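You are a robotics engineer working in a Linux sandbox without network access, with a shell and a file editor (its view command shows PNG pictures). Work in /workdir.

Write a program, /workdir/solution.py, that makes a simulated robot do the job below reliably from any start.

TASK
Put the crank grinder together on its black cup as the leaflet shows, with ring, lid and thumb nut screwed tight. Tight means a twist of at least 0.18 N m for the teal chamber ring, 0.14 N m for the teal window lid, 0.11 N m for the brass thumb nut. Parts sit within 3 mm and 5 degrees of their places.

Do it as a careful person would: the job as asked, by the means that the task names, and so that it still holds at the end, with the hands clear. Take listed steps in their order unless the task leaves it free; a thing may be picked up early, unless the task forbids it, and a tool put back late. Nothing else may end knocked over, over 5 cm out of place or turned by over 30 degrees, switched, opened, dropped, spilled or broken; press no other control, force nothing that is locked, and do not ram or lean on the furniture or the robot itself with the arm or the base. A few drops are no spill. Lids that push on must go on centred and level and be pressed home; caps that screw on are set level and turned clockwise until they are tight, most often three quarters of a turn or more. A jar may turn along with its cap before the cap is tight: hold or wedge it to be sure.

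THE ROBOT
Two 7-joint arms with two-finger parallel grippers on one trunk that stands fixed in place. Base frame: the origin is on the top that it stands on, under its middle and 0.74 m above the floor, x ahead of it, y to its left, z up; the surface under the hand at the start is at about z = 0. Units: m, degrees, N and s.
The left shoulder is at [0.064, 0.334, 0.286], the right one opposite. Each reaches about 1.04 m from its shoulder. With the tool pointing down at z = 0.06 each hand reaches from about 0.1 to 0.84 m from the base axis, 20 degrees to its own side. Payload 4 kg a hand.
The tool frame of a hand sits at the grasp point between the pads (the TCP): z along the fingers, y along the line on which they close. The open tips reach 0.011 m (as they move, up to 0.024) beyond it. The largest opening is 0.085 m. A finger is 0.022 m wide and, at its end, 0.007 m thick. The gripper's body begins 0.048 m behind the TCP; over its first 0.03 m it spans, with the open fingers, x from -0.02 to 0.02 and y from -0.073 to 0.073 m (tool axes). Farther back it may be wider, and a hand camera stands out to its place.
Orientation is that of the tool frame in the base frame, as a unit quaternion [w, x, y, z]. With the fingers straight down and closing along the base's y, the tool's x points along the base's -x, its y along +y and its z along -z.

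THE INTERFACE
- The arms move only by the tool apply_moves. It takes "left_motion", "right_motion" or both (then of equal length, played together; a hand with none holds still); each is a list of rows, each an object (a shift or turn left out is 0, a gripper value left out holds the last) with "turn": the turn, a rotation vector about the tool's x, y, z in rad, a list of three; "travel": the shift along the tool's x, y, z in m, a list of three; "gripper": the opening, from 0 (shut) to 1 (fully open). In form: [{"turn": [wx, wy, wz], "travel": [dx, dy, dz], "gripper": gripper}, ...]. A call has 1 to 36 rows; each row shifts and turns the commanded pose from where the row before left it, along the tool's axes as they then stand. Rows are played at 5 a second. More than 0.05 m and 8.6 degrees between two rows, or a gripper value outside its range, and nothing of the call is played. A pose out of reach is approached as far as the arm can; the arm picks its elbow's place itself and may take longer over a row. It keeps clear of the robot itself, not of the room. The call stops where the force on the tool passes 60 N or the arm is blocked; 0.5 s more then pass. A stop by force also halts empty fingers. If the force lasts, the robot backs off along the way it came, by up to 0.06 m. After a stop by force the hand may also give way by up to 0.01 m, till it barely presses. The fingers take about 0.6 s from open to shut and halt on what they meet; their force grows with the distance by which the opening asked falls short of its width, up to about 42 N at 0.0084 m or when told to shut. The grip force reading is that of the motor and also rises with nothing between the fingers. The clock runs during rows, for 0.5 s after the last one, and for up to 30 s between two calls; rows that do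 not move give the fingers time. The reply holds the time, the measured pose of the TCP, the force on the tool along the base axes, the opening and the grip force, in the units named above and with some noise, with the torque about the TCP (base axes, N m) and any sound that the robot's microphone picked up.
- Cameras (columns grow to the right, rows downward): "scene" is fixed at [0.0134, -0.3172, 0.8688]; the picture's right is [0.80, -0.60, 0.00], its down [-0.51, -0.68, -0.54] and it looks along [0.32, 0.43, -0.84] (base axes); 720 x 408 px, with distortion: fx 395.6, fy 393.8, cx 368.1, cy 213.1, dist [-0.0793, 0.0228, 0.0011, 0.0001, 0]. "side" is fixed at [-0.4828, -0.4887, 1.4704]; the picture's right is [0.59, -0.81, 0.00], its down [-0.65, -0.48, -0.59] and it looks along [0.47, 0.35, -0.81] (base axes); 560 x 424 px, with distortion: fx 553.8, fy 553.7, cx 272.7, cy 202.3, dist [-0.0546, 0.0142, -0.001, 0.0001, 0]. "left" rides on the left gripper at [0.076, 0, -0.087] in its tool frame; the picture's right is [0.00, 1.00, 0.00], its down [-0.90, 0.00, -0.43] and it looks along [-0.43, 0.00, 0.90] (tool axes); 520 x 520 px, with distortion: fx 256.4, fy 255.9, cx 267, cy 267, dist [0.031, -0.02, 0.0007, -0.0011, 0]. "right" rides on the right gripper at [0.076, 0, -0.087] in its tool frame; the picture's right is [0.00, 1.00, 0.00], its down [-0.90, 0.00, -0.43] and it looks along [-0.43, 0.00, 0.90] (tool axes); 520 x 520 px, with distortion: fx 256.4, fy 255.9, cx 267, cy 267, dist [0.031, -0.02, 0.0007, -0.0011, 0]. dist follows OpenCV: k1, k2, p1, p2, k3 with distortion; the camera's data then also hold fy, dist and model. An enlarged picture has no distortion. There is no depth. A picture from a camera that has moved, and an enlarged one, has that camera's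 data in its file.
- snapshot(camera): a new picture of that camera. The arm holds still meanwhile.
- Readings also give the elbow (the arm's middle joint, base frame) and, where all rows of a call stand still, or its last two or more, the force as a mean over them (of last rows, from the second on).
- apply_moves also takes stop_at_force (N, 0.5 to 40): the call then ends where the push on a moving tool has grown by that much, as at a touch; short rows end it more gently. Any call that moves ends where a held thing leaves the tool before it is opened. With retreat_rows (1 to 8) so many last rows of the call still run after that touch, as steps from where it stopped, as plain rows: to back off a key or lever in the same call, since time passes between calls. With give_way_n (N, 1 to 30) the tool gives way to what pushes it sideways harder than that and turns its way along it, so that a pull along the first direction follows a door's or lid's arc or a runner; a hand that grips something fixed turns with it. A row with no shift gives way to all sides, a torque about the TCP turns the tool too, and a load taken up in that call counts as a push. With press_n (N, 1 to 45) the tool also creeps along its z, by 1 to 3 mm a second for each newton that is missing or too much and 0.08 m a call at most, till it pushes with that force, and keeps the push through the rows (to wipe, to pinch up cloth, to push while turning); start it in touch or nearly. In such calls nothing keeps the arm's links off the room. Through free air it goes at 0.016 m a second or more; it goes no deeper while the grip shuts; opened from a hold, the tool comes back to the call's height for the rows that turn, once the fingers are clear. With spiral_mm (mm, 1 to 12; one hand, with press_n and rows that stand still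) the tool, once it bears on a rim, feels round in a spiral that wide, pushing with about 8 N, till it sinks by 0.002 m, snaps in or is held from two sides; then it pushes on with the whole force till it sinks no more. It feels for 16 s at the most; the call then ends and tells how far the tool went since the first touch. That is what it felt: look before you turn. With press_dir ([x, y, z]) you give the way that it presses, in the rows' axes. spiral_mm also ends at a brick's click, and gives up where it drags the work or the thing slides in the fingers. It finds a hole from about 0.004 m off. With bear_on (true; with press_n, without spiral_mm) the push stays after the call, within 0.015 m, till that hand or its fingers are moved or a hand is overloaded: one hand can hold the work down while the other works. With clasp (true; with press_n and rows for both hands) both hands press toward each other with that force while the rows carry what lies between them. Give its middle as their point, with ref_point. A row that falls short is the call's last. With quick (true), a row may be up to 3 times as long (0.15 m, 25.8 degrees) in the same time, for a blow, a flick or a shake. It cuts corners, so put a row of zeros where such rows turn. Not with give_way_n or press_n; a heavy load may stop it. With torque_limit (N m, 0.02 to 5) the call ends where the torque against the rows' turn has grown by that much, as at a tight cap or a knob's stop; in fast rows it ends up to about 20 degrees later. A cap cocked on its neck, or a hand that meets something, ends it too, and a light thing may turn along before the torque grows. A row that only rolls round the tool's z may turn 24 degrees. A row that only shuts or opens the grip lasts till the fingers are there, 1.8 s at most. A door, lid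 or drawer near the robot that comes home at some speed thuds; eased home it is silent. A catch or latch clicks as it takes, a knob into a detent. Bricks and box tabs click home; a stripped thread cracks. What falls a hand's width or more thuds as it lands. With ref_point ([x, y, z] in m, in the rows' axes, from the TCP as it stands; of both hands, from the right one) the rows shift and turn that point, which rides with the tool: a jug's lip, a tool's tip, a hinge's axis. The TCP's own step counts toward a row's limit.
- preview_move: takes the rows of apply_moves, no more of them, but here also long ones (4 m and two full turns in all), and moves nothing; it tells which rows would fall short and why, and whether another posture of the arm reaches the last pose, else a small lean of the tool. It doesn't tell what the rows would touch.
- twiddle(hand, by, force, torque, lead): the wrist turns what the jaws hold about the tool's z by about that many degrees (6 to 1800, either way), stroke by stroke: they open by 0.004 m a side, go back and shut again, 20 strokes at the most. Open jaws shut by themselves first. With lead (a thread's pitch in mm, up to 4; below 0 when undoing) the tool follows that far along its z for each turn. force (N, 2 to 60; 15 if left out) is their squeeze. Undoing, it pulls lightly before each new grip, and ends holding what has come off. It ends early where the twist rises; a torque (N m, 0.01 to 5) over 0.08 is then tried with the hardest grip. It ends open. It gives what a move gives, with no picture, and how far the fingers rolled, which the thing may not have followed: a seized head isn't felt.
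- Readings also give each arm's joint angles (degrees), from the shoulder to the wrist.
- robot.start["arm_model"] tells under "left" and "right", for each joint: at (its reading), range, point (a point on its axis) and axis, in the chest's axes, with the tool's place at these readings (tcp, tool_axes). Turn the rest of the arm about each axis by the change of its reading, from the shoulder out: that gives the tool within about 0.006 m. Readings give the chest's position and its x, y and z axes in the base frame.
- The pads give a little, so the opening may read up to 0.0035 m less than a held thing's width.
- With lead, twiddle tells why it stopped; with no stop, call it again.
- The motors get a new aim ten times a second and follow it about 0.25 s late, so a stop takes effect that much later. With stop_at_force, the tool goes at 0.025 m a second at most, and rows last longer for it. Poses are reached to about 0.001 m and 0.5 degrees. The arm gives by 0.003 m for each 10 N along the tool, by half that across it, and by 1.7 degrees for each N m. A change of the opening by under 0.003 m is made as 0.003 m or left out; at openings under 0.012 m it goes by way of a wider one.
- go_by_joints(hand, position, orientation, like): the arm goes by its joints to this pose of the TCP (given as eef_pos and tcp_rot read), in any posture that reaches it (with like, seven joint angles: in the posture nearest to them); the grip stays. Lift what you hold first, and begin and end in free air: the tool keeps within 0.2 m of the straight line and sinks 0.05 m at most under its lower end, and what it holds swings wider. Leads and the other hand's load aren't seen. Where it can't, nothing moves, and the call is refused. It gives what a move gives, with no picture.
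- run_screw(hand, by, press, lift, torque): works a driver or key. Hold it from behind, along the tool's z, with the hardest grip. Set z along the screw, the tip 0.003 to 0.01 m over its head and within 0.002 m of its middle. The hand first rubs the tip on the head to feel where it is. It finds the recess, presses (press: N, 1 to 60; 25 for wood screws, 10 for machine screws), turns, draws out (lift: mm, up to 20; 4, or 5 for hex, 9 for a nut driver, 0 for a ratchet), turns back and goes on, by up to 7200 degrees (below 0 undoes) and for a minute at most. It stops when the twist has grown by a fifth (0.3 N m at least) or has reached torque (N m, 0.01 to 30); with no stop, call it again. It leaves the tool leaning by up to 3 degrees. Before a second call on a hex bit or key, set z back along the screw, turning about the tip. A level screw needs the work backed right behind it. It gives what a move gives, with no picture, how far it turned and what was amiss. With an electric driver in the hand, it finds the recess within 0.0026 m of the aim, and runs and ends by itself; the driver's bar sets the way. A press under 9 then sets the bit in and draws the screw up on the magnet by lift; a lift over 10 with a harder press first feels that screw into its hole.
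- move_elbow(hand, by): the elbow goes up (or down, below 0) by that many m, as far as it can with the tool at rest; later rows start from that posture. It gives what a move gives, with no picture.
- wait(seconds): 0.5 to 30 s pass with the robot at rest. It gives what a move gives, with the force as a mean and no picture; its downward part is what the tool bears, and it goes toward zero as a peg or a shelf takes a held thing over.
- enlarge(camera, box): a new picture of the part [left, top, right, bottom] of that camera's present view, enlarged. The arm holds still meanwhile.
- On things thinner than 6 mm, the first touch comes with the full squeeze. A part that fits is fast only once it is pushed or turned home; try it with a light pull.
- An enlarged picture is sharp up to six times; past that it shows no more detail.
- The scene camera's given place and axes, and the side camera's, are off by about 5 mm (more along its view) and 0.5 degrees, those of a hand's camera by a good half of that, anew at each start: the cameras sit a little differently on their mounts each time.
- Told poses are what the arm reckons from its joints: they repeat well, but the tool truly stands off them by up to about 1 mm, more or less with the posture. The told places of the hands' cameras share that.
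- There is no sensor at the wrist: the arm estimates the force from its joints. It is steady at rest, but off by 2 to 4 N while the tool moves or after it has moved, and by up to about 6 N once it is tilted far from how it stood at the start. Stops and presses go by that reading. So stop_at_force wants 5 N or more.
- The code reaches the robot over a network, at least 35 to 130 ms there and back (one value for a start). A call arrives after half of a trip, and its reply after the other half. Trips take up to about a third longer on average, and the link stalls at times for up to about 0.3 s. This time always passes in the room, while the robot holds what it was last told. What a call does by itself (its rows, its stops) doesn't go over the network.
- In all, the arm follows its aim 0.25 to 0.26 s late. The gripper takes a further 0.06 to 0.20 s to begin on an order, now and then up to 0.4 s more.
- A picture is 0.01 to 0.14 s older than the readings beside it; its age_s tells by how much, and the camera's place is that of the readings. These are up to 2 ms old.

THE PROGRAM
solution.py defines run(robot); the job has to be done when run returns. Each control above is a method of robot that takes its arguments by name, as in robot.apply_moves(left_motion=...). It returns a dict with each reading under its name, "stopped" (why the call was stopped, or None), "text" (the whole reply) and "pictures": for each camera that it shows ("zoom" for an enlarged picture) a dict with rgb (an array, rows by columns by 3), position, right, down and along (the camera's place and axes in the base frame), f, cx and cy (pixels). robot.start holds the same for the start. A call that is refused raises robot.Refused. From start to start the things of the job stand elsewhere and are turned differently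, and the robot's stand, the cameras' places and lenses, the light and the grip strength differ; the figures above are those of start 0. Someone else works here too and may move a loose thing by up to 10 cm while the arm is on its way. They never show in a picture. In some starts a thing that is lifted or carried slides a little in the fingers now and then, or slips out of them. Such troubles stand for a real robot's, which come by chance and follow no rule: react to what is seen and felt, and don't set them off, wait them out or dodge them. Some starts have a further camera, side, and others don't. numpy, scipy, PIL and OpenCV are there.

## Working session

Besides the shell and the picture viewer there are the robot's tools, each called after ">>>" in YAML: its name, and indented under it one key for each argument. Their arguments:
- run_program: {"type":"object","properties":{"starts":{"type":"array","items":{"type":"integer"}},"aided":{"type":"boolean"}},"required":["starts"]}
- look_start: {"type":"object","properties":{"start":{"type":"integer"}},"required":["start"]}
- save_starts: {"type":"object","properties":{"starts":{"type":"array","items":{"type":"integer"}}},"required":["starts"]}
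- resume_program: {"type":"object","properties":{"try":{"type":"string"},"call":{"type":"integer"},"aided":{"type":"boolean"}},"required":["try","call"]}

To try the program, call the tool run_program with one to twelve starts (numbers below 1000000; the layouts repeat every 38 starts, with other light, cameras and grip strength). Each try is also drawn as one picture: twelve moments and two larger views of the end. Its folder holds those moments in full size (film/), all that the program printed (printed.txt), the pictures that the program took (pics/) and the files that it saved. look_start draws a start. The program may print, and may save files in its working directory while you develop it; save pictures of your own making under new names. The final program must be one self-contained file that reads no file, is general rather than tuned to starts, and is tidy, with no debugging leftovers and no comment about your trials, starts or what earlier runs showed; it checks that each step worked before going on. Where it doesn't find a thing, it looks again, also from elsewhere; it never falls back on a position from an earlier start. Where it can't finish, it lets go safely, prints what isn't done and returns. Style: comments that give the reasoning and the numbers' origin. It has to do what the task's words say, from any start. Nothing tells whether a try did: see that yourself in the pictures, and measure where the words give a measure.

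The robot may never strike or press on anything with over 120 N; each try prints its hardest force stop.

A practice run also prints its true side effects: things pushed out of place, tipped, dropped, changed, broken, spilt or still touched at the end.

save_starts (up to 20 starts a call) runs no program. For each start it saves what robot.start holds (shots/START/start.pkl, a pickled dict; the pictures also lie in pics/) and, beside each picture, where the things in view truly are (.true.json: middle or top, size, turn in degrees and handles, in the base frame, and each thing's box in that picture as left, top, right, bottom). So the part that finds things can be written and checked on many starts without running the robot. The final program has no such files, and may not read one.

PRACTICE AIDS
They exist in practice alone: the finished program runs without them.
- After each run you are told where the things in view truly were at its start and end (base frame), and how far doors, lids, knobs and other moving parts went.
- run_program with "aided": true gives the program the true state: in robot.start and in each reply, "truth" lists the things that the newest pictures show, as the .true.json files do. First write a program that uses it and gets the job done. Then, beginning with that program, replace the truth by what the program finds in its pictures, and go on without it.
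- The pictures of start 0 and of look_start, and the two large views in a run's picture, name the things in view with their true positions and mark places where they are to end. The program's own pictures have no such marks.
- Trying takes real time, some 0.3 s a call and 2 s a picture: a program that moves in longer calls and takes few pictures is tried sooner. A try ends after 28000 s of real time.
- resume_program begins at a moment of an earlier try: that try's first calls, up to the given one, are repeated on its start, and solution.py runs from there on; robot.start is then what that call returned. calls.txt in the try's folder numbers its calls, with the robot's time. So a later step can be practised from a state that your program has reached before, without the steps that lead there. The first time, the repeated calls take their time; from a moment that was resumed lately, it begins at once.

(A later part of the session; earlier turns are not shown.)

```bash
cd /workdir && wc -l src/*.py && cat dev/build.sh && cat src/a_head.py src/c_arm.py
```

```text
   113 src/a_head.py
   143 src/c_arm.py
   237 src/d_rig.py
   235 src/e_view.py
   103 src/f_parts.py
    98 src/g_eyes.py
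   134 src/h_survey.py
   263 src/i_bench.py
   187 src/j_hands.py
   177 src/k_build.py
   182 src/l_screw.py
    91 src/m_job.py
  1963 total
#!/bin/bash
# usage: dev/build.sh [extra dev files]  -> solution.py
cd /workdir; cat src/[a-y]_*.py "$@" > solution.py; python3 -m py_compile solution.py && wc -l solution.py
"""Assemble the crank grinder on its black cup."""
from collections import namedtuple
from itertools import chain

import cv2
import numpy as np
from numpy.lib.stride_tricks import sliding_window_view
from scipy.spatial.transform import Rotation

MM = 0.001
UP = np.array([0.0, 0.0, 1.0])
LEVEL = np.array([1.0, 1.0, 0.0])
HANDS = ("left", "right")
SIDE = {"left": 1.0, "right": -1.0}
OTHER = {"left": "right", "right": "left"}


class Trouble(Exception):
    """A step did not work out; the caller may look again and repeat it."""


# ---------------------------------------------------------------- geometry

def vec(*values):
    return np.array(values, float)


def norm(v):
    return np.linalg.norm(v, axis=-1)


def wrap(angle, period=360.0):
    return (angle + period / 2) % period - period / 2


def heading(v):
    return np.degrees(np.arctan2(v[..., 1], v[..., 0]))


def toward(yaw):
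    """Level unit vector(s) with the given heading in degrees."""
    a = np.radians(yaw)
    return np.stack([np.cos(a), np.sin(a), np.zeros_like(a)], -1)


def rotation(rotvec):
    """Matrices for an array of rotation vectors (rad)."""
    rotvec = np.array(rotvec, float)
    return Rotation.from_rotvec(rotvec.reshape(-1, 3)).as_matrix().reshape(rotvec.shape + (3,))


def rotvec(matrix):
    return Rotation.from_matrix(matrix.reshape(-1, 3, 3)).as_rotvec().reshape(matrix.shape[:-1])


def spin(yaw):
    return rotation(np.radians(yaw)[..., None] * UP)


def apply(matrix, v):
    return np.einsum("...ij,...j->...i", matrix, v)


# A tool pose is six numbers: the TCP, the yaw in degrees (the heading of the tool's x, where the
# camera sits) and the level rotation vector, in degrees, by which the tool leans from straight
# down. Yaw is never wrapped, so a straight line between two poses says which way the wrist rolls.
DOWN = np.diag([1.0, -1.0, -1.0])


def pose_at(point, yaw, pitch=0.0):
    """A positive pitch swings the fingers toward the camera's side and the wrist away from it."""
    return np.r_[point, yaw, -pitch * toward(yaw + 90.0)[:2]]


def axes_of(pose):
    lean = np.concatenate([pose[..., 4:6], np.zeros_like(pose[..., :1])], -1)
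    return rotation(np.radians(lean)) @ spin(pose[..., 3]) @ DOWN


def pose_of(point, axes):
    hinge = np.cross(-UP, axes[:, 2])
    lean = hinge * np.arctan2(norm(hinge), -axes[2, 2]) / max(norm(hinge), 1e-12)
    return np.r_[point, heading(rotation(-lean) @ axes[:, 0]), np.degrees(lean[:2])]


def shifted(pose, shift):
    return pose + np.r_[shift, 0.0, 0.0, 0.0]


def raised(pose, height):
    return np.r_[pose[:2], height, pose[3:]]


def backed(pose, distance):
    """The pose drawn back along its fingers."""
    return shifted(pose, -distance * axes_of(pose)[:, 2])


def turned(pose, pivot, angle):
    """The pose swung about the upright through the pivot."""
    turn = spin(angle)
    return np.r_[pivot + turn @ (pose[:3] - pivot), pose[3] + angle, turn[:2, :2] @ pose[4:]]


def reach(gap):
    """How far the finger tips stand beyond the TCP: 11 mm when open, and more as the 57.5 mm
    links swing in (24 mm when shut, as the robot's description says)."""
    return 0.011 + np.sqrt(0.0575 ** 2 - (gap / 2 - 0.0056) ** 2) - 0.044


def grip_pose(point, yaw, pitch, width, inset):
    """The pose whose pads, `width` apart, have the point `inset` behind their tips."""
    return backed(pose_at(point, yaw, pitch), reach(width) - inset)


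# ---------------------------------------------------------------- arms and obstacles

class Arm:
    """Kinematics of one arm from the robot's own model, for whole arrays of postures at once."""

    def __init__(self, start, hand):
        model = start["arm_model"][hand]
        chest, origin = np.array(start["chest axes"]).T, np.array(start["chest position"])
        self.at, self.range = np.array(model["at"]), np.array(model["range"])
        self.points = np.array(model["point"]) @ chest.T + origin
        self.axes = np.array(model["axis"]) @ chest.T
        self.axes /= norm(self.axes)[:, None]
        self.tcp = chest @ model["tcp"] + origin
        self.tool = chest @ np.array(model["tool_axes"]).T
        # With all joints at zero the arm points straight up: that shows the lengths of upper
        # arm, forearm and hand, and the sense in which each joint counts.
        tcp, self.zero_tool, points, axes = self.forward(np.zeros(7))
        self.sense = np.sign(axes[:, 1] + axes[:, 2])
        self.shoulder = np.r_[points[0, :2], points[1, 2]]
        self.lengths = np.diff([points[1, 2], points[3, 2], points[5, 2], tcp[2]])

    def forward(self, q):
        """TCP, tool axes, and a point and the direction of each joint's axis."""
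        turns = rotation(np.radians(q - self.at)[..., None] * self.axes)
        total, shift = np.broadcast_to(np.eye(3), q.shape[:-1] + (3, 3)), np.zeros(q.shape[:-1] + (3,))
        points, axes = [], []
        for i in range(7):
            points.append(total @ self.points[i] + shift)
            axes.append(total @ self.axes[i])
            total = total @ turns[..., i, :, :]
            shift = points[-1] - total @ self.points[i]
        return total @ self.tcp + shift, total @ self.tool, np.stack(points, -2), np.stack(axes, -2)

    def upright(self, poses, flip=False):
        """Joint angles with the elbow straight up, good to a degree or two; NaN out of reach.
        With `flip` the wrist bends the other way, which suits a level hand."""
        upper, fore, hand = self.lengths
        tool = axes_of(poses)
        wrist = poses[..., :3] - hand * tool[..., 2] - self.shoulder
        span = norm(wrist)
        with np.errstate(invalid="ignore"):
            elbow = np.arccos((span ** 2 - upper ** 2 - fore ** 2) / (2 * upper * fore))
        swing = np.arctan2(wrist[..., 1], wrist[..., 0])
        lift = np.arccos(wrist[..., 2] / span) - np.arctan2(fore * np.sin(elbow), upper + fore * np.cos(elbow))
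        forearm = spin(np.degrees(swing)) @ rotation(np.nan_to_num(lift + elbow)[..., None] * vec(0, 1, 0))
        rest = np.swapaxes(forearm, -1, -2) @ tool @ self.zero_tool.T
        angles = [swing, lift, 0 * swing, elbow, np.arctan2(rest[..., 1, 2], rest[..., 0, 2]),
                  np.arccos(np.clip(rest[..., 2, 2], -1, 1)), np.arctan2(rest[..., 2, 1], -rest[..., 2, 0])]
        q = np.degrees(np.stack(angles, -1)) * self.sense
        return wrap(q * vec(1, 1, 1, 1, 1, -1, 1) + vec(0, 0, 0, 0, 180, 0, 180)) if flip else q

    def follow(self, q, paths):
        """Joint angles along paths (path, step, 6). apply_moves makes the least joint motion
        for each step, so the same rule foretells its postures; NaN where it would fall short."""
        q = np.tile(q, (len(paths), 1))
        tools, out = axes_of(paths), np.empty(paths.shape[:2] + (7,))
        lost = np.zeros(len(paths), bool)
        for k in range(paths.shape[1]):
            for _ in range(2):
                tcp, tool, points, axes = self.forward(q)
                error = np.concatenate([paths[:, k, :3] - tcp, rotvec(tools[:, k] @ np.swapaxes(tool, 1, 2))], 1)
                jac = np.concatenate([np.cross(axes, tcp[:, None] - points), axes], 2)
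                gain = np.linalg.solve(np.swapaxes(jac, 1, 2) @ jac + 1e-4 * np.eye(6), error[..., None])
                q = q + np.degrees(jac @ gain)[..., 0]
            lost |= norm(error[:, :3]) > 0.01
            out[:, k] = np.where(lost[:, None], np.nan, q)
        return out

    def slack(self, q):
        """Degrees to the nearest joint limit. A nearly straight elbow or wrist counts as a limit
        too: there the joints have to race for the tool to keep its line."""
        room = np.minimum(q - self.range[:, 0], self.range[:, 1] - q).min(-1)
        return np.nan_to_num(np.minimum(room, np.minimum(q[..., 3] - 20, np.abs(q[..., 5]) - 4)), nan=-99.0)

    def balls(self, q, gap):
        """Centres and radii of balls that cover hand, forearm and upper arm."""
        tcp, tool, points, _ = self.forward(np.nan_to_num(q))
        hand = hand_balls(gap)
        share = np.linspace(0, 1, 6)[1:, None]
        wrist, elbow = points[..., 5:6, :], points[..., 3:4, :]
        centres = [tcp[..., None, :] + hand[:, :3] @ np.swapaxes(tool, -1, -2),
                   wrist + share * (elbow - wrist), elbow + share * (self.shoulder - elbow)]
        return np.concatenate(centres, -2), np.r_[hand[:, 3], [0.052] * 5, [0.062] * 5]


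def hand_balls(gap):
    """x, y, z and radius in the tool frame, measured on pictures that one hand took of the other."""
    tip, balls = reach(gap), []
    for side in (-1, 1):
        balls += [(x, side * (gap / 2 + 0.004), tip - 0.005, 0.005) for x in (-0.006, 0.006)]
        balls += [(x, side * (gap / 2 + 0.007), tip - back, 0.008) for x in (-0.004, 0.004) for back in (0.015, 0.028)]
        balls += [(0, side * (gap / 2 + 0.013), tip - 0.052, 0.02),
                  (0, side * (0.042 + gap / 6), -0.058, 0.02), (0, side * (0.042 + gap / 6), -0.08, 0.02),
                  (0.058, side * 0.022, -0.15, 0.03)]
    balls += [(0, 0, -0.072, 0.026), (-0.04, 0, -0.098, 0.027), (0.083, 0, -0.097, 0.023), (0.055, 0, -0.113, 0.012)]
    balls += [(0, 0, z, 0.042) for z in (-0.12, -0.16, -0.21)] + [(0, 0, z, 0.05) for z in (-0.26, -0.31)]
    return np.array(balls)


# An obstacle is a function that gives the distance of points from its surface.

def outside(*excess):
    excess = np.stack(excess)
    return np.linalg.norm(np.maximum(excess, 0), axis=0) + np.minimum(excess.max(0), 0)


def drum(centre, radius, height):
    return lambda p: outside(norm(p[..., :2] - centre[:2]) - radius, p[..., 2] - height)


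def block(centre, yaw, size):
    def distance(p):
        excess = np.abs((p - centre) @ spin(yaw)) - np.array(size) / 2
        return outside(*np.moveaxis(excess, -1, 0))
    return distance


def rod(a, b, radius):
    def distance(p):
        share = np.clip((p - a) @ (b - a) / norm(b - a) ** 2, 0, 1)
        return norm(p - a - share[..., None] * (b - a)) - radius
    return distance


# The leaflet is an A3 board that leans back by 30 degrees on a stand 7 mm thick and 196 mm deep.
BOARD_WIDTH, BOARD_LENGTH, BOARD_LEAN, BOARD_DEPTH = 0.42, 0.304, np.radians(30), 0.196


def easel(foot, yaw):
    """foot: the middle of the board's lower edge; yaw: the heading from its face to its back."""
    def distance(p):
        back, side, up = np.moveaxis((p - foot) @ spin(yaw), -1, 0)
        return outside(up * np.sin(BOARD_LEAN) - back * np.cos(BOARD_LEAN), back - BOARD_DEPTH,
                       np.abs(side) - BOARD_WIDTH / 2, up - BOARD_LENGTH * np.cos(BOARD_LEAN))
    return distance


# The robot's trunk, measured on pictures: a round foot, a neck, a flat bracket and a pole that leans back.
TRUNK = [drum(vec(0, 0), 0.053, 0.037), drum(vec(0, 0), 0.038, 0.08),
         block(vec(-0.018, 0, 0.086), 0.0, (0.178, 0.058, 0.03)), rod(vec(0, 0, 0.09), vec(-0.14, 0, 0.7), 0.024),
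         rod(vec(-0.14, 0, 0.7), vec(-0.08, 0, 0.95), 0.07)]
```

```bash
cd /workdir && cat src/d_rig.py
```

```text
# ---------------------------------------------------------------- moving

FULL_GAP = 0.085
SHUT = 0.0
# A move by joints may sink by 5 cm; from this height it still clears the leaflet's top at 0.265 m.
ALOFT = 0.4


def opening(gap):
    return float(np.clip(gap / FULL_GAP, 0.0, 1.0))


def polyline(corners, step, turn=8.0):
    """Poses along straight legs, at most `step` and `turn` degrees apart. Each corner comes twice,
    so that the arm, which follows 0.25 s late, does not cut it."""
    poses = []
    for a, b in zip(corners[:-1], corners[1:]):
        d = b - a
        count = int(np.ceil(max(norm(d[:3]) / step, (abs(d[3]) + norm(d[4:])) / turn, 1e-6)))
        poses += [a] * bool(poses) + list(np.linspace(a, b, count + 1)[1:])
    return np.array(poses)


def rows_along(start, poses):
    poses = np.vstack([start, poses])
    tools = axes_of(poses)
    back = np.swapaxes(tools[:-1], 1, 2)
    return [{"travel": t.tolist(), "turn": w.tolist()}
            for t, w in zip(apply(back, np.diff(poses[:, :3], axis=0)), rotvec(back @ tools[1:]))]


class Rig:
    """The robot's readings, and motion that keeps clear of the obstacles it is told about."""

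    def __init__(self, robot):
        self.robot = robot
        self.state = dict(robot.start)
        self.arms = {hand: Arm(robot.start, hand) for hand in HANDS}
        # Each arm stands on a column of 47 mm radius with the shoulder's housing on top.
        self.body = TRUNK + [drum(arm.shoulder, 0.05, 0.3) for arm in self.arms.values()]
        self.housings = [rod(arm.shoulder - 0.06 * UP, arm.shoulder, 0.072) for arm in self.arms.values()]
        self.random = np.random.default_rng(0)
        # Rows count from the pose last commanded, which friction keeps up to 1 mm from the measured one.
        self.aims = {hand: self.pose(hand) for hand in HANDS}

    def call(self, name, **arguments):
        try:
            reply = getattr(self.robot, name)(**arguments)
        except self.robot.Refused as refusal:
            raise Trouble(f"{name} was refused: {refusal}") from None
        self.state.update(reply)
        return reply

    def pose(self, hand):
        w, x, y, z = self.state[hand + "_tcp_rot"]
        return pose_of(np.array(self.state[hand + "_eef_pos"]), Rotation.from_quat([x, y, z, w]).as_matrix())

    def joints(self, hand):
        return np.array(self.state[hand + "_joint angles"])

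    def flipped(self, hand):
        """Whether the wrist bends backward, as it does to hold the stack from the side."""
        return self.joints(hand)[5] < 0

    def gap(self, hand):
        return float(np.clip(self.state[hand + "_finger_gap"], 0.0, FULL_GAP))

    def play(self, hand, rows, **options):
        """Plays rows, 36 to a call. Returns why they stopped early, or None."""
        for first in range(0, len(rows), 36):
            batch = rows[first:first + 36]
            stopped = self.call("apply_moves", **{hand + "_motion": batch}, **options)["stopped"]
            if stopped:
                self.aims[hand] = self.pose(hand)
                if "left the tool" in stopped:
                    raise Trouble("the part has slipped out of the fingers")
                return stopped
            point, tool = self.aims[hand][:3], axes_of(self.aims[hand])
            for row in batch:
                point, tool = point + tool @ row.get("travel", np.zeros(3)), tool @ rotation(row.get("turn", np.zeros(3)))
            # Pressing leaves the tool 6 mm short at most; more than that means a row was out of reach.
            self.aims[hand] = pose_of(point, tool) if norm(point - self.pose(hand)[:3]) < 0.008 else self.pose(hand)
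        return None

    def glide(self, hand, poses, **options):
        return self.play(hand, rows_along(self.aims[hand], poses), **options)

    def line(self, hand, goal, step=0.02, **options):
        """Straight to a nearby pose, rolling the short way round."""
        start = self.aims[hand].copy()
        start[3] = goal[3] - wrap(goal[3] - start[3])
        return self.glide(hand, polyline([start, goal], step), **options)

    def shift(self, hand, by, step=0.02, **options):
        return self.line(hand, shifted(self.aims[hand], by), step, **options)

    def set_gap(self, hand, gap):
        self.play(hand, [{"gripper": opening(gap)}])

    def miss(self, hand):
        """By how much the tool is off the place commanded."""
        return self.pose(hand)[:3] - self.aims[hand][:3]

    def settle(self, hand):
        """For a hand in free air. The record of the commanded pose drifts, most after a stop, while
        friction scatters the measured one about it: the truth lies between the two."""
        error = self.pose(hand) - self.aims[hand]
        error[3] = wrap(error[3])
        self.aims[hand] = self.aims[hand] + error * (1.0 if norm(error[:3]) > 0.002 else 0.6)

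    def relax(self, hand):
        """Takes the push off the tool without moving it."""
        self.shift(hand, self.miss(hand)[2] * UP)

    def limbs(self, looking=None):
        """Obstacles for the arms as they stand, without the hand whose camera is looking."""
        rods = []
        for hand, arm in self.arms.items():
            tcp, _, points, _ = arm.forward(self.joints(hand))
            rods += [rod(arm.shoulder, points[3], 0.05), rod(points[3], points[5], 0.045)]
            rods += [rod(points[5], tcp, 0.06)] * (hand != looking)
        return rods

    def rate(self, hand, poses, gap, obstacles, load=None, flip=False):
        """A mark up to 15 for each row of poses (row, pose, 6): 10 for 20 mm of room, 5 for 30
        degrees to the joint limits; minus infinity where the arm cannot go."""
        arm = self.arms[hand]
        q = arm.upright(poses, flip)
        slack, marks = arm.slack(q).min(-1), np.full(len(poses), -np.inf)
        able = np.flatnonzero(slack > 3)
        if len(able):
            room = self.clearance(hand, q[able], gap, obstacles, load, other=False).min(-1)
            marks[able] = np.where(room > 0.002, 500 * np.minimum(room, 0.02) + np.minimum(slack[able], 30) / 6, -np.inf)
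        return marks

    def clearance(self, hand, q, gap, obstacles, load=None, other=None):
        """Least distance, for each posture, of the arm and its load (balls in the tool frame)
        from the obstacles, the table, the robot's body and the other arm (joints, gap)."""
        arm = self.arms[hand]
        centres, radii = arm.balls(q, gap)
        if load is not None:
            tcp, tool, _, _ = arm.forward(np.nan_to_num(q))
            centres = np.concatenate([tcp[..., None, :] + load[:, :3] @ np.swapaxes(tool, -1, -2), centres], -2)
            radii = np.r_[load[:, 3], radii]
        # The upper arm starts at its own shoulder, so it is left out against the body.
        low, low_radii = centres[..., :-5, :], radii[:-5]
        gaps = [(obstacle(low) - low_radii).min(-1) for obstacle in obstacles + self.body + self.housings]
        gaps.append((TRUNK[-2](centres) - radii).min(-1))
        # The table's height is known to a millimetre, so it needs half the room of what was seen;
        # finger tips and load, the small balls, are meant to get down to it.
        above = low[..., 2] - low_radii
        gaps.append(np.where(low_radii < 0.011, above + 0.012, 2 * above - 0.004).min(-1))
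        if other is not False:
            others, other_radii = self.arms[OTHER[hand]].balls(*(other or (self.joints(OTHER[hand]), self.gap(OTHER[hand]))))
            squares = (centres ** 2).sum(-1)[..., None] + (others ** 2).sum(-1) - 2 * centres @ others.T
            gaps.append((np.sqrt(np.abs(squares)) - radii[:, None] - other_radii).min((-1, -2)))
        return np.min(gaps, 0)

    def reachable(self, hand, start, poses):
        """The robot's own check, which also knows how far it keeps from itself."""
        picked = poses[np.unique(np.linspace(0, len(poses) - 1, 36).round().astype(int))]
        return "every row is in reach" in self.call("preview_move", **{hand + "_motion": rows_along(start, picked)})["text"]

    def routes(self, start, goal, attempt):
        """Corners of candidate paths: first straight and over the top, then by random detours."""
        middle = (start + goal) / 2
        top = max(start[2], goal[2])
        if attempt == 0:
            yield [start, goal]
            for z in top + vec(0.0, 0.04, 0.1, 0.2):
                yield [start, raised(start, z), raised(goal, z), goal]
            return
        for _ in range(25):
            scatter = self.random.normal(size=6) * vec(0.05, 0.05, 0, 25, 4, 4) * attempt
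            via = raised(middle + scatter, min(start[2], goal[2]) + self.random.choice([0, 0.03, 0.08, 0.16]) * attempt)
            z = max(via[2], top)
            yield [start, via, goal]
            yield [start, raised(start, z), raised(via, z), raised(goal, z), goal]

    def plan(self, hand, goal, obstacles, load=None, then=(), step=0.04, margin=0.015, attempts=4):
        """Poses of a clear path to the goal from which the poses `then` can be reached in turn, or None."""
        arm, start, gap = self.arms[hand], self.aims[hand], self.gap(hand)
        goals = [goal + vec(0, 0, 0, 360 * k, 0, 0) for k in range(-2, 3) if abs(goal[3] + 360 * k - start[3]) < 400]
        slack_now = arm.slack(self.joints(hand))
        for attempt in range(attempts):
            routes = [route for end in goals for route in self.routes(start, end, attempt)]
            paths = [np.vstack([start, polyline(route, 0.02)]) for route in routes]
            tails = [polyline([path[-1]] + [pose + path[-1] - goal for pose in then], 0.03) if then else path[-1:]
                     for path in paths]
            count = max(len(path) + len(tail) for path, tail in zip(paths, tails))
            poses = np.array([np.vstack([path, tail] + [tail[-1]] * (count - len(path) - len(tail)))
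                              for path, tail in zip(paths, tails)])
            joints = arm.follow(self.joints(hand), poses)
            costs = []
            for index in np.flatnonzero(arm.slack(joints).min(1) > min(2.5, slack_now - 0.5)):
                path = paths[index]
                clear = self.clearance(hand, joints[index, :len(path)], gap, obstacles, load)
                # A path that begins or ends in a tight spot has to gain room as it leaves the spot.
                need = np.minimum.reduce([np.full(len(path), margin)] + [
                    clear[end] - 0.002 + 0.1 * norm(path[:, :3] - path[end, :3]) for end in (0, -1)])
                if (clear >= need).all() and clear[-1] > 0:
                    # Height costs extra with a load: what slips from low down stays upright.
                    height = 0 if load is None else 600 * path[:, 2].mean()
                    costs.append((len(path) + height, index))
            for _, index in sorted(costs)[:3]:
                if self.reachable(hand, start, poses[index, 1:]):
                    return polyline(routes[index], step)
        return None

    def travel(self, hand, goal, obstacles, load=None, then=()):
        """Goes to the goal by a clear path, gently with a load. Returns whether there was one."""
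        path = self.plan(hand, goal, obstacles, load, then, 0.04 if load is None else 0.025)
        if path is not None:
            # The last rows stand still, so that the arm is at rest for the picture that follows.
            stopped = self.glide(hand, np.vstack([path, path[-1], path[-1]]))
            if stopped or norm(self.pose(hand)[:3] - goal[:3]) > 0.012:
                raise Trouble(f"the {hand} arm fell short ({stopped or 'out of reach'})")
            self.settle(hand)
        return path is not None

    def leap(self, hand, goal, obstacles, flip=False):
        """Takes an empty hand up aloft and from there by its joints to above the goal, elbow up.
        Unlike rows, this can flip the wrist. Returns whether it could."""
        goal = raised(goal, ALOFT)
        like, (x, y, z, w) = self.arms[hand].upright(goal, flip), Rotation.from_matrix(axes_of(goal)).as_quat()
        if self.arms[hand].slack(like) < 0:
            return False
        if self.aims[hand][2] < ALOFT - 0.01 and not self.travel(hand, raised(self.aims[hand], ALOFT), obstacles):
            return False
        try:
            stopped = self.call("go_by_joints", hand=hand, position=goal[:3].tolist(), orientation=[w, x, y, z], like=like.tolist())["stopped"]
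        except Trouble:
            return False
        self.aims[hand] = self.pose(hand) if stopped else goal
        return not stopped
```

```bash
cd /workdir && cat src/i_bench.py src/j_hands.py
```

```text
# ---------------------------------------------------------------- keeping track of the table

# An idle hand waits high up at its own side, with its camera on the middle of the table.
PARK = {hand: pose_at(vec(0.3, 0.46 * side, 0.4), 70 * side, -15) for hand, side in SIDE.items()}
# Lookouts for the left hand (x, y, yaw, pitch), mirrored for the right. Together the first four
# see all that the arms can reach; the others see behind the arms' feet, the trunk and the cartons.
LOOKOUTS = (((0.36, 0.46, 0, -20), (0.27, 0.15, 0, -15), (0.33, 0.12, 0, 20), (0.36, 0.46, 0, 15)),
            ((0.2, 0.62, 60, -15), (0.5, 0.3, 0, 0), (0.42, 0.0, -30, -5), (0.1, 0.1, -90, 0)))
CAMERA = vec(0.076, 0, -0.087)
# Finger tips and carried parts pass at this height: just over the tallest loose part (41 mm).
OVERHEAD = 0.048
# How far from the middle of its patch of colour a fallen part is looked for.
STRAY = 0.022


def leeway(part, rise=0.001, tilt=0.0):
    """How far a fit may stray from its guess: shifts in m, turns in rad. Only the crank has a yaw."""
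    return 0.002, 0.002, rise, tilt, tilt, 0.05 * (part is CRANK)


class Bench:
    """What stands where, and the looking that keeps this up to date."""

    def __init__(self, robot):
        self.rig = Rig(robot)
        self.eyes = Eyes(self.rig)
        # Until the furniture is found, all space up to the leaflet's top counts as taken.
        self.furniture = [lambda p: p[..., 2] - BOARD_LENGTH * np.cos(BOARD_LEAN) - 0.01]
        self.explored = False
        self.spots = {}    # part: where it was last seen
        self.built = []    # the parts of the stack, from the cup up
        self.held = {}     # hand: the part in it, and its spot in the tool frame

    @property
    def site(self):
        return self.spots[CUP].point * LEVEL

    @property
    def marker(self):
        """The topmost broad part of the stack, by which the stack is seen."""
        return [part for part in self.built if part not in (CRANK, NUT)][-1]

    def obstacles(self, parts):
        return self.furniture + [thing for part in parts for thing in part.obstacles(self.spots[part])]

    def others(self, *but):
        return [part for part in self.spots if part not in but]

    def load(self, hand):
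        return self.held[hand][0].balls(self.held[hand][1]) if hand in self.held else None

    def record(self, part, spot):
        """Notes where a part is; a part of the stack takes the whole stack with it."""
        if part in self.built:
            for other in self.built:
                old = self.spots[other]
                self.spots[other] = Spot(np.r_[spot.point[:2], old.point[2]], old.axes)
        self.spots[part] = spot

    def convincing(self, fit, part):
        """On the stack the crank hides a quarter of the lid's edges, and the nut as much of the crank's."""
        covered = part in (LID, CRANK) and ORDER[ORDER.index(part) + 1] in self.built
        return fit.support >= SEEN * (0.75 if covered else 1.0)

    def parked(self, hand):
        return norm(self.rig.pose(hand)[:3] - PARK[hand][:3]) < 0.015

    def park(self, hand):
        rig, obstacles = self.rig, self.obstacles(self.spots)
        if self.parked(hand):
            return
        arrived = not rig.flipped(hand) and rig.travel(hand, PARK[hand], obstacles)
        # Rows let the elbow wander sideways; a move by joints puts it back on top.
        if not (arrived and abs(rig.joints(hand)[2]) < 25) and not rig.leap(hand, PARK[hand], obstacles) and not arrived:
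            raise Trouble(f"the {hand} arm finds no way out")

    def sight(self, poses, point, but=None):
        """A penalty for poses from which furniture, the robot or the stack would hide the point."""
        cameras = poses[:, :3] + axes_of(poses) @ CAMERA
        lines = point + np.linspace(0.15, 1, 8)[:, None, None] * (cameras - point)
        things = self.obstacles([part for part in self.built if part is not but]) + self.rig.body
        return 300 * np.minimum(np.min([thing(lines).min(0) for thing in things], 0) - 0.025, 0)

    def go(self, hands, poses, gap, parts, bonus=0.0, alone=True, flip=False):
        """Of rows of poses (row, pose, 6), picks the best that one of the hands can go through
        clear of the parts, and brings that hand to the row's first pose. Returns hand and row."""
        rig, obstacles = self.rig, self.obstacles(parts)
        marks = np.array([rig.rate(hand, poses, gap, obstacles, self.load(hand), flip) - self.parked(hand) for hand in hands]) + bonus
        for attempt in range(8):
            which, row = np.unravel_index(marks.argmax(), marks.shape)
            if marks[which, row] == -np.inf:
                break
            hand, load, goal = hands[which], self.load(hands[which]), poses[row, 0]
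            if alone:
                self.park(OTHER[hand])
            # A load passes over the loose parts; it need not keep its distance from them too.
            way = self.obstacles(self.spots if load is None else self.built)
            if not flip and rig.travel(hand, goal, way, load, list(poses[row, 1:])):
                return hand, row
            if load is None and rig.leap(hand, goal, way, flip) and rig.travel(hand, goal, way, load, list(poses[row, 1:])):
                return hand, row
            marks[which, norm(wrap(poses[:, 0, 3:] - goal[3:])) < 22] = -np.inf
        raise Trouble("no arm finds a clear way there")

    def look_at(self, point, distance, but=None, earlier=()):
        """Points a hand's fingers at the point from about that distance, with its camera 12 cm
        from where the earlier views were taken if it can. Returns the hand."""
        choices = np.array([(yaw, pitch, more) for yaw in range(0, 360, 20) for pitch in (0, -25, 25) for more in (0, 0.08)], float)
        poses = np.array([backed(pose_at(point, yaw, pitch), distance + more) for yaw, pitch, more in choices])
        bonus = self.sight(poses, point, but) - np.abs(choices[:, 1]) / 10 - 30 * choices[:, 2]
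        for view in earlier:
            bonus += 100 * np.minimum(norm((poses[:, :3] + axes_of(poses) @ CAMERA - view.origin)[:, :2]) - 0.12, 0)
        return self.go(HANDS, poses[:, None], FULL_GAP, self.spots, bonus)[0]

    def overview(self, hand):
        picture = self.rig.call("snapshot", camera=hand)["pictures"][hand]
        return Overview(View(picture, self.rig.pose(hand), self.eyes.mounts.get(hand)), self.rig.limbs(hand))

    def survey(self, lookouts):
        """Overviews from those of the lookouts that the arms can get to."""
        overviews = []
        for hand in sorted(HANDS, key=self.parked):
            self.park(OTHER[hand])
            for x, y, yaw, pitch in lookouts:
                if self.rig.travel(hand, pose_at(vec(x, y * SIDE[hand], 0.4), yaw * SIDE[hand], pitch), self.furniture):
                    overviews.append(self.overview(hand))
        return overviews

    def explore(self):
        """Finds the furniture, calibrates the hand cameras and finds the eight parts."""
        overviews = [Overview(View(self.rig.robot.start["pictures"]["scene"]), self.rig.limbs())]
        for hand in HANDS:
            self.rig.shift(hand, max(0.315 - self.rig.pose(hand)[2], 0) * UP, 0.03)
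        # The hand that is farther out on its own side leaves first, so that their ways don't cross.
        for hand in sorted(HANDS, key=lambda hand: -SIDE[hand] * self.rig.pose(hand)[1]):
            self.park(hand)
        for lookouts in LOOKOUTS:
            overviews += self.survey(lookouts)
            foot, yaw, matches = find_leaflet(overviews)
            if matches > 16:
                break
        else:
            raise Trouble("the leaflet was not found")
        self.furniture = [easel(foot - 0.004 * toward(yaw), yaw)]
        self.furniture += [block(*box) for box in find_cartons(overviews, self.furniture + self.rig.body)]
        for hand in sorted(HANDS, key=self.parked):
            if hand not in self.eyes.mounts:
                self.calibrate(hand, overviews)
        for part in ORDER:
            self.locate(part, overviews)
        self.explored = True

    def calibrate(self, hand, overviews):
        """Views a broad round part from both sides, from straight above and from higher up."""
        stations = ((-100, 0.075, 0), (0, 0.07, 0.07), (0, 0.135, 0), (100, 0.075, 0))
        choices = []
        for part in (CUP, RING, LID, PLATE):
            for point in candidates(part, overviews, self.furniture + self.rig.body)[:2 if part.colour == "teal" else 1]:
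                yaws = heading(point - self.rig.arms[hand].shoulder) + vec(0, -30, 30, -60, 60)
                poses = np.array([[pose_at(point + height * UP - back * toward(yaw + turn), yaw + turn)
                                   for turn, height, back in stations] for yaw in yaws])
                marks = self.rig.rate(hand, poses, FULL_GAP, self.furniture) - 0.1 * np.arange(len(yaws))
                # The camera serves best where it was calibrated: in front of the robot.
                choices.append((marks.max() - 20 * norm(point - vec(0.3, 0, 0)), part, point, poses[marks.argmax()]))
        for _, part, point, poses in sorted(choices, key=lambda choice: -choice[0]):
            try:
                fits = []
                for pose in poses:
                    self.go([hand], pose[None, None], FULL_GAP, [])
                    guesses = standing(point).variants(np.arange(-0.014, 0.0141, 0.002))
                    fits.append(self.eyes.fit(hand, part, guesses, 0.01 if fits else 0.018, leeway(part, 0.003)))
                    if fits[-1].support < SEEN:
                        raise Trouble(f"this is not the {part.name}")
                    point = fits[-1].spot.point * LEVEL
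                return self.eyes.calibrate(hand, fits)
            except Trouble as trouble:
                print(f"Calibrating on the {part.name} failed: {trouble}.")
        raise Trouble(f"the {hand} camera could not be calibrated")

    def inspect(self, part, point):
        """Looks closely at a patch of the part's colour; True if it is the part."""
        floor = self.spots[part].point[2] if part in self.built else 0.0
        point = point + floor * UP
        hand = self.look_at(point + part.patch[2] * UP, 0.1, but=part)
        # The crank's patch is its knob, and its arm may point any way from there.
        guesses = [standing(point - CRANK_ARM * toward(yaw), yaw) for yaw in np.arange(0, 360, 6.0)] if part is CRANK else [standing(point)]
        fit = self.eyes.fit(hand, part, guesses, 0.012 if part in (CRANK, NUT) else 0.018, leeway(part))
        if self.convincing(fit, part):
            self.record(part, standing(np.r_[fit.spot.point[:2], floor], fit.spot.yaw))
            return True
        return False

    def examine(self, part, point):
        """Looks from three sides for a part that may lie any way up, near a point on what bears
        it; True if it is there."""
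        middle, views = point + part.patch[2] * UP, []
        for _ in range(3):
            views.append(self.eyes.zoom(self.look_at(middle, 0.1, earlier=views), middle[None], STRAY + part.span))
        spot, support, _ = find_lying(part, views, point, STRAY)
        if support >= GLIMPSED:
            flat = spot.tilt < 4 and spot.point[2] < 0.003
            self.spots[part] = standing(spot.point * LEVEL, spot.yaw) if flat else spot
        return support >= GLIMPSED

    def searches(self, near):
        """Ever wider sets of overviews: round a place, then of the whole table, then from elsewhere."""
        if near is not None:
            try:
                yield [self.overview(self.look_at(near * LEVEL + 0.12 * UP, 0.18))]
            except Trouble:
                pass
        for lookouts in LOOKOUTS:
            yield self.survey(lookouts)

    def rests(self, part, point):
        """The point at each height at which the part could lie there: on the table, on another
        loose part, or on the stack."""
        heights = [other.top(self.spots[other]) for other in self.others(*self.built) if norm((self.spots[other].point - point)[:2]) < 0.04]
        if self.built and norm((self.site - point)[:2]) < 0.04:
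            heights += [part.seat + part.thread, self.marker.top(self.spots[self.marker])]
        return [point * LEVEL + height * UP for height in [0.0] + heights]

    def locate(self, part, overviews=None, near=None):
        """Finds a part, or the stack by its marker, trying the patches near `near` first. Once the
        work has begun, a loose part may have fallen, and may lie on another."""
        if part in self.built:
            floor, upright, others = self.spots[part].point[2], True, self.others(*self.built)
        else:
            self.spots.pop(part, None)
            floor, upright, others = 0.0, not self.explored, self.others()
        # The shadows in any part look black.
        known = [rims for other in others if part.colour in (other.colour, "black") for rims in self.spots[other].place(other.drums)]
        tried = []
        for overviews in chain([overviews] if overviews else [], self.searches(near)):
            places = candidates(part, overviews, self.furniture + self.rig.body, floor, known, upright)[:4]
            if near is not None:
                places = sorted(places + [near * LEVEL], key=lambda point: norm((point - near)[:2]) > 0.15)
            if not upright:
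                places = [point for place in places for point in self.rests(part, place)]
            for point in places:
                # Each place gets a second look, from the next set of overviews, but no third.
                if sum(norm(point - other) < 0.012 for other in tried) < 2:
                    tried.append(point)
                    try:
                        if self.inspect(part, point) if upright else self.examine(part, point):
                            return
                    except Trouble as trouble:
                        print(f"A look for the {part.name} failed: {trouble}.")
        raise Trouble(f"the {part.name} was not found")

    def refresh(self):
        """Finds those loose parts anew whose place the parked hands' cameras show empty."""
        for hand in HANDS:
            self.park(hand)
        overviews = [self.overview(hand) for hand in HANDS]
        hiding = self.obstacles(self.built) + self.rig.body
        for part in self.others(*self.built):
            point = self.spots[part].place(part.middle)
            seeing = [overview for overview in overviews if overview.sees(point, hiding)]
            if seeing and not any((norm((overview.patches(part, hiding, upright=False) - point)[:, :2]) < 0.015).any() for overview in seeing):
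                self.locate(part, overviews, point)


# ---------------------------------------------------------------- picking and setting down

# Where things may be stood: between the arms and before the leaflet, so on the table.
SITES = np.stack(np.meshgrid(np.arange(0.14, 0.47, 0.02), np.arange(-0.2, 0.21, 0.02), [0.0]), -1).reshape(-1, 3)
# A push that means a touch; the reading wanders by up to 4 N while the arm moves.
TOUCH = 6.0
# The jaws open this much wider than a part, to come down round it and to let go of it.
APPROACH, LET_GO = 0.018, 0.014


class Handling(Bench):
    """Taking parts up and standing them down again."""

    def grasp(self, grip, spot, yaw, pitch=0.0):
        """The pads meet the part 6 mm behind their tips, but their corner stays 1.5 mm off the table."""
        point, lean = spot.place(grip.point), np.radians(pitch)
        point[2] = max(point[2], 0.0015 + 0.006 * np.cos(lean) + 0.011 * abs(np.sin(lean)))
        return grip_pose(point, yaw, pitch, grip.width, 0.006)

    def ways_to_take(self, part, spot):
        """Grip, yaw and pitch for each way. The jaws close along a level line, which on a tilted
        round part has to be the one across its axis."""
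        axis, ways = spot.axes[:, 2], []
        stands = spot.tilt < STANDING
        for grip in (part.grip, part.spare) if part is CRANK else (part.grip if stands else part.spare,):
            if not grip.round:
                yaws = heading(spot.axes[:, 1]) + vec(90, -90) if abs(spot.axes[2, 1]) < 0.3 else []
            else:
                yaws = heading(axis) + (np.arange(0, 360, 10.0) if abs(axis[2]) > 0.97 else vec(0, 180))
            ways += [(grip, yaw, pitch) for yaw in yaws for pitch in (range(-36, 37, 12) if stands else range(-66, 67, 6))]
        return ways

    def pick(self, part):
        """Takes a loose part and lifts it over the others. Returns the hand, and whether that holds
        it ready to be put on: by its own grip, with both upright."""
        rig = self.rig
        for _ in range(5):
            if part not in self.spots:
                self.locate(part)
            spot = self.spots[part]
            ways = self.ways_to_take(part, spot)
            goals = [self.grasp(grip, spot, yaw, pitch) for grip, yaw, pitch in ways]
            poses = np.array([[shifted(goal, (OVERHEAD + 0.014 - way[0].point[2]) * UP), goal] for way, goal in zip(ways, goals)])
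            # The nearer the hand is to the part's axis, the more upright it can stand the part down.
            askew = np.degrees(np.arccos(np.clip(-axes_of(poses[:, 1])[:, :, 2] @ spot.axes[:, 2], -1, 1)))
            ready = np.array([grip is part.grip and pitch == 0 and spot.tilt < STANDING for grip, _, pitch in ways])
            bonus = self.sight(poses[:, 0], spot.point, part) + 7 * ready - askew / 5
            hand, row = self.go(HANDS, poses, ways[0][0].width + APPROACH, self.others(part), bonus)
            fit = self.eyes.fit(hand, part, [spot], 0.008, leeway(part))
            if fit.support < SEEN * (1.0 if spot.tilt < STANDING else 0.75):
                self.locate(part, near=spot.point)
                continue
            seen = self.spots[part] = Spot(np.r_[fit.spot.point[:2], spot.point[2]], fit.spot.axes)
            grip, yaw, pitch = ways[row]
            goal = self.grasp(grip, seen, yaw + wrap(seen.yaw - spot.yaw) * ready[row], pitch)
            rig.set_gap(hand, grip.width + APPROACH)
            rig.line(hand, raised(goal, rig.aims[hand][2]))
            rig.settle(hand)
            if not rig.line(hand, goal, 0.005, stop_at_force=2 * TOUCH):
                rig.set_gap(hand, SHUT)
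                if self.grips(hand, grip.width):
                    self.held[hand] = part, self.spots.pop(part).within(rig.pose(hand))
                    rig.shift(hand, OVERHEAD * UP, 0.012)
                    return hand, ready[row]
                rig.set_gap(hand, grip.width + APPROACH)
            self.rise(hand)
            self.locate(part, near=spot.point)
        raise Trouble(f"the {part.name} could not be picked up")

    def grips(self, hand, width):
        """The pads give by up to 3.5 mm."""
        return -0.0035 < self.rig.gap(hand) - width < 0.0025

    def empty(self, hand):
        """Whether the fingers have shut on nothing: the thinnest grip is the rotor's 12 mm collar."""
        return self.rig.gap(hand) < 0.003

    def top(self, parts):
        return max([part.top(self.spots[part]) for part in parts] + [OVERHEAD])

    def rise(self, hand):
        """Straight up until the finger tips are over everything near them, and fully open."""
        point = self.rig.aims[hand][:3]
        near = [part for part, spot in self.spots.items() if norm((spot.point - point)[:2]) < 0.09]
        self.rig.shift(hand, max(self.top(near) + 0.012 + reach(self.rig.gap(hand)) - point[2], 0) * UP, 0.015)
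        self.rig.set_gap(hand, FULL_GAP)
        self.rig.settle(hand)

    def carried(self, hand):
        return self.held[hand][1].carried(self.rig.pose(hand))

    def regard(self, hand):
        """Measures how the part sits in the fingers; returns whether it could. The part can only
        slide along the pads and turn about the line between them."""
        part, guess = self.held[hand][0], self.carried(hand)
        if self.empty(hand):
            raise Trouble(f"the {part.name} has left the fingers")
        closing = axes_of(self.rig.pose(hand))[:, 1]
        for scope in (1, 3):
            guesses = guess.variants(0.003 * np.arange(-scope, scope + 1), np.arange(-12 * scope, 12 * scope + 1, 3.0)[:, None] * closing)
            fit = self.eyes.fit(hand, part, guesses, 0.003 * scope, leeway(part, 0.002, 0.05))
            if fit.support >= SEEN:
                self.held[hand] = part, fit.spot.within(self.rig.pose(hand))
                return True
        return False

    def lower(self, hand, goal):
        """Lowers the held part toward the pose, 2 mm past it at most, until it touches. Returns
        how far above the pose the hand came to rest."""
        rig = self.rig
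        rig.settle(hand)
        height = np.inf
        # A stop counts once a second push gets no farther: the force reading can stop a move by itself.
        while rig.line(hand, shifted(goal, -0.002 * UP), 0.0015, stop_at_force=TOUCH) and rig.pose(hand)[2] < height - 0.001:
            height = rig.pose(hand)[2]
            if height < goal[2] + 0.001:
                break
        return rig.pose(hand)[2] - goal[2]

    def release(self, hand):
        part, spot = self.held[hand][0], self.carried(hand)
        self.rig.set_gap(hand, self.rig.gap(hand) + LET_GO)
        del self.held[hand]
        self.record(part, standing(spot.point, spot.yaw if part is CRANK else 0.0))

    def placing(self, hand, point, yaw, lean):
        """The pose that rests the held part on the point, as upright as it gets with the hand
        leaning by `lean` at most."""
        part, inside = self.held[hand]
        pose = inside.level(point, yaw)
        if norm(pose[4:]) > lean:
            pose[4:] *= lean / norm(pose[4:])
            spot = inside.carried(pose)
            pose[:3] += part.resting(spot.axes, point).point - spot.point
        return pose

    def land(self, hand, point, lean=90.0):
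        """Brings the held part down from above the point until it rests there, and leaves it."""
        part = self.held[hand][0]
        self.regard(hand)
        goal = self.placing(hand, point, self.rig.aims[hand][3], lean)
        self.rig.line(hand, shifted(goal, 0.012 * UP), 0.01)
        self.lower(hand, goal)
        tilt = self.carried(hand).tilt
        self.release(hand)
        self.record(part, Spot(np.r_[self.spots[part].point[:2], point[2]], self.spots[part].axes))
        self.rise(hand)
        if tilt > STANDING:
            self.locate(part, near=point)

    def set_down(self, hand, points, bonus):
        """Stands the held part on the best of the points. The hand's bulk keeps it from leaning by
        more than 45 to 70 degrees; a part that is then past standing on its edge falls upright."""
        self.regard(hand)
        needed = norm(self.held[hand][1].level(points[0], 0.0)[4:])
        leans = [min(needed, 72)] + [lean for lean in range(66, 29, -6) if lean < needed]
        ways = [(index, yaw, lean) for index in range(len(points)) for yaw in np.arange(0, 360, 30.0) for lean in leans]
        goals = [self.placing(hand, points[index], yaw, lean) for index, yaw, lean in ways]
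        poses = np.array([[shifted(goal, height * UP) for height in (OVERHEAD, 0.001)] for goal in goals])
        bonus = np.array([bonus[index] - max(needed - lean, 0) / 3 for index, _, lean in ways])
        index, _, lean = ways[self.go([hand], poses, self.rig.gap(hand) + LET_GO, self.spots, bonus)[1]]
        self.land(hand, points[index], max(lean, 30))

    def room(self, points, parts):
        """Distance of points on the table from the furniture and these parts."""
        return np.min([thing(points + 0.005 * UP) for thing in self.obstacles(parts) + self.rig.body], 0)

    def put_aside(self, hand):
        """Stands the held part in a free place that the arms reach upright, 6 cm clear of the work."""
        room = self.room(SITES, self.spots)
        if self.built:
            room = np.minimum(room, norm(SITES - self.site) - 0.06)
        marks = 150 * np.minimum(room, 0.08) - 20 * norm(SITES - vec(0.3, 0, 0))
        best = np.argsort(-marks)[:16]
        self.set_down(hand, SITES[best], marks[best])

    def fetch(self, part):
        """Gets the part into a hand, ready to be put on; one that lies over or in a tight corner
        goes by way of a free place. Returns the hand."""
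        for _ in range(5):
            hand, ready = self.pick(part)
            if ready:
                return hand
            self.put_aside(hand)
        raise Trouble(f"the {part.name} can't be taken upright")
```

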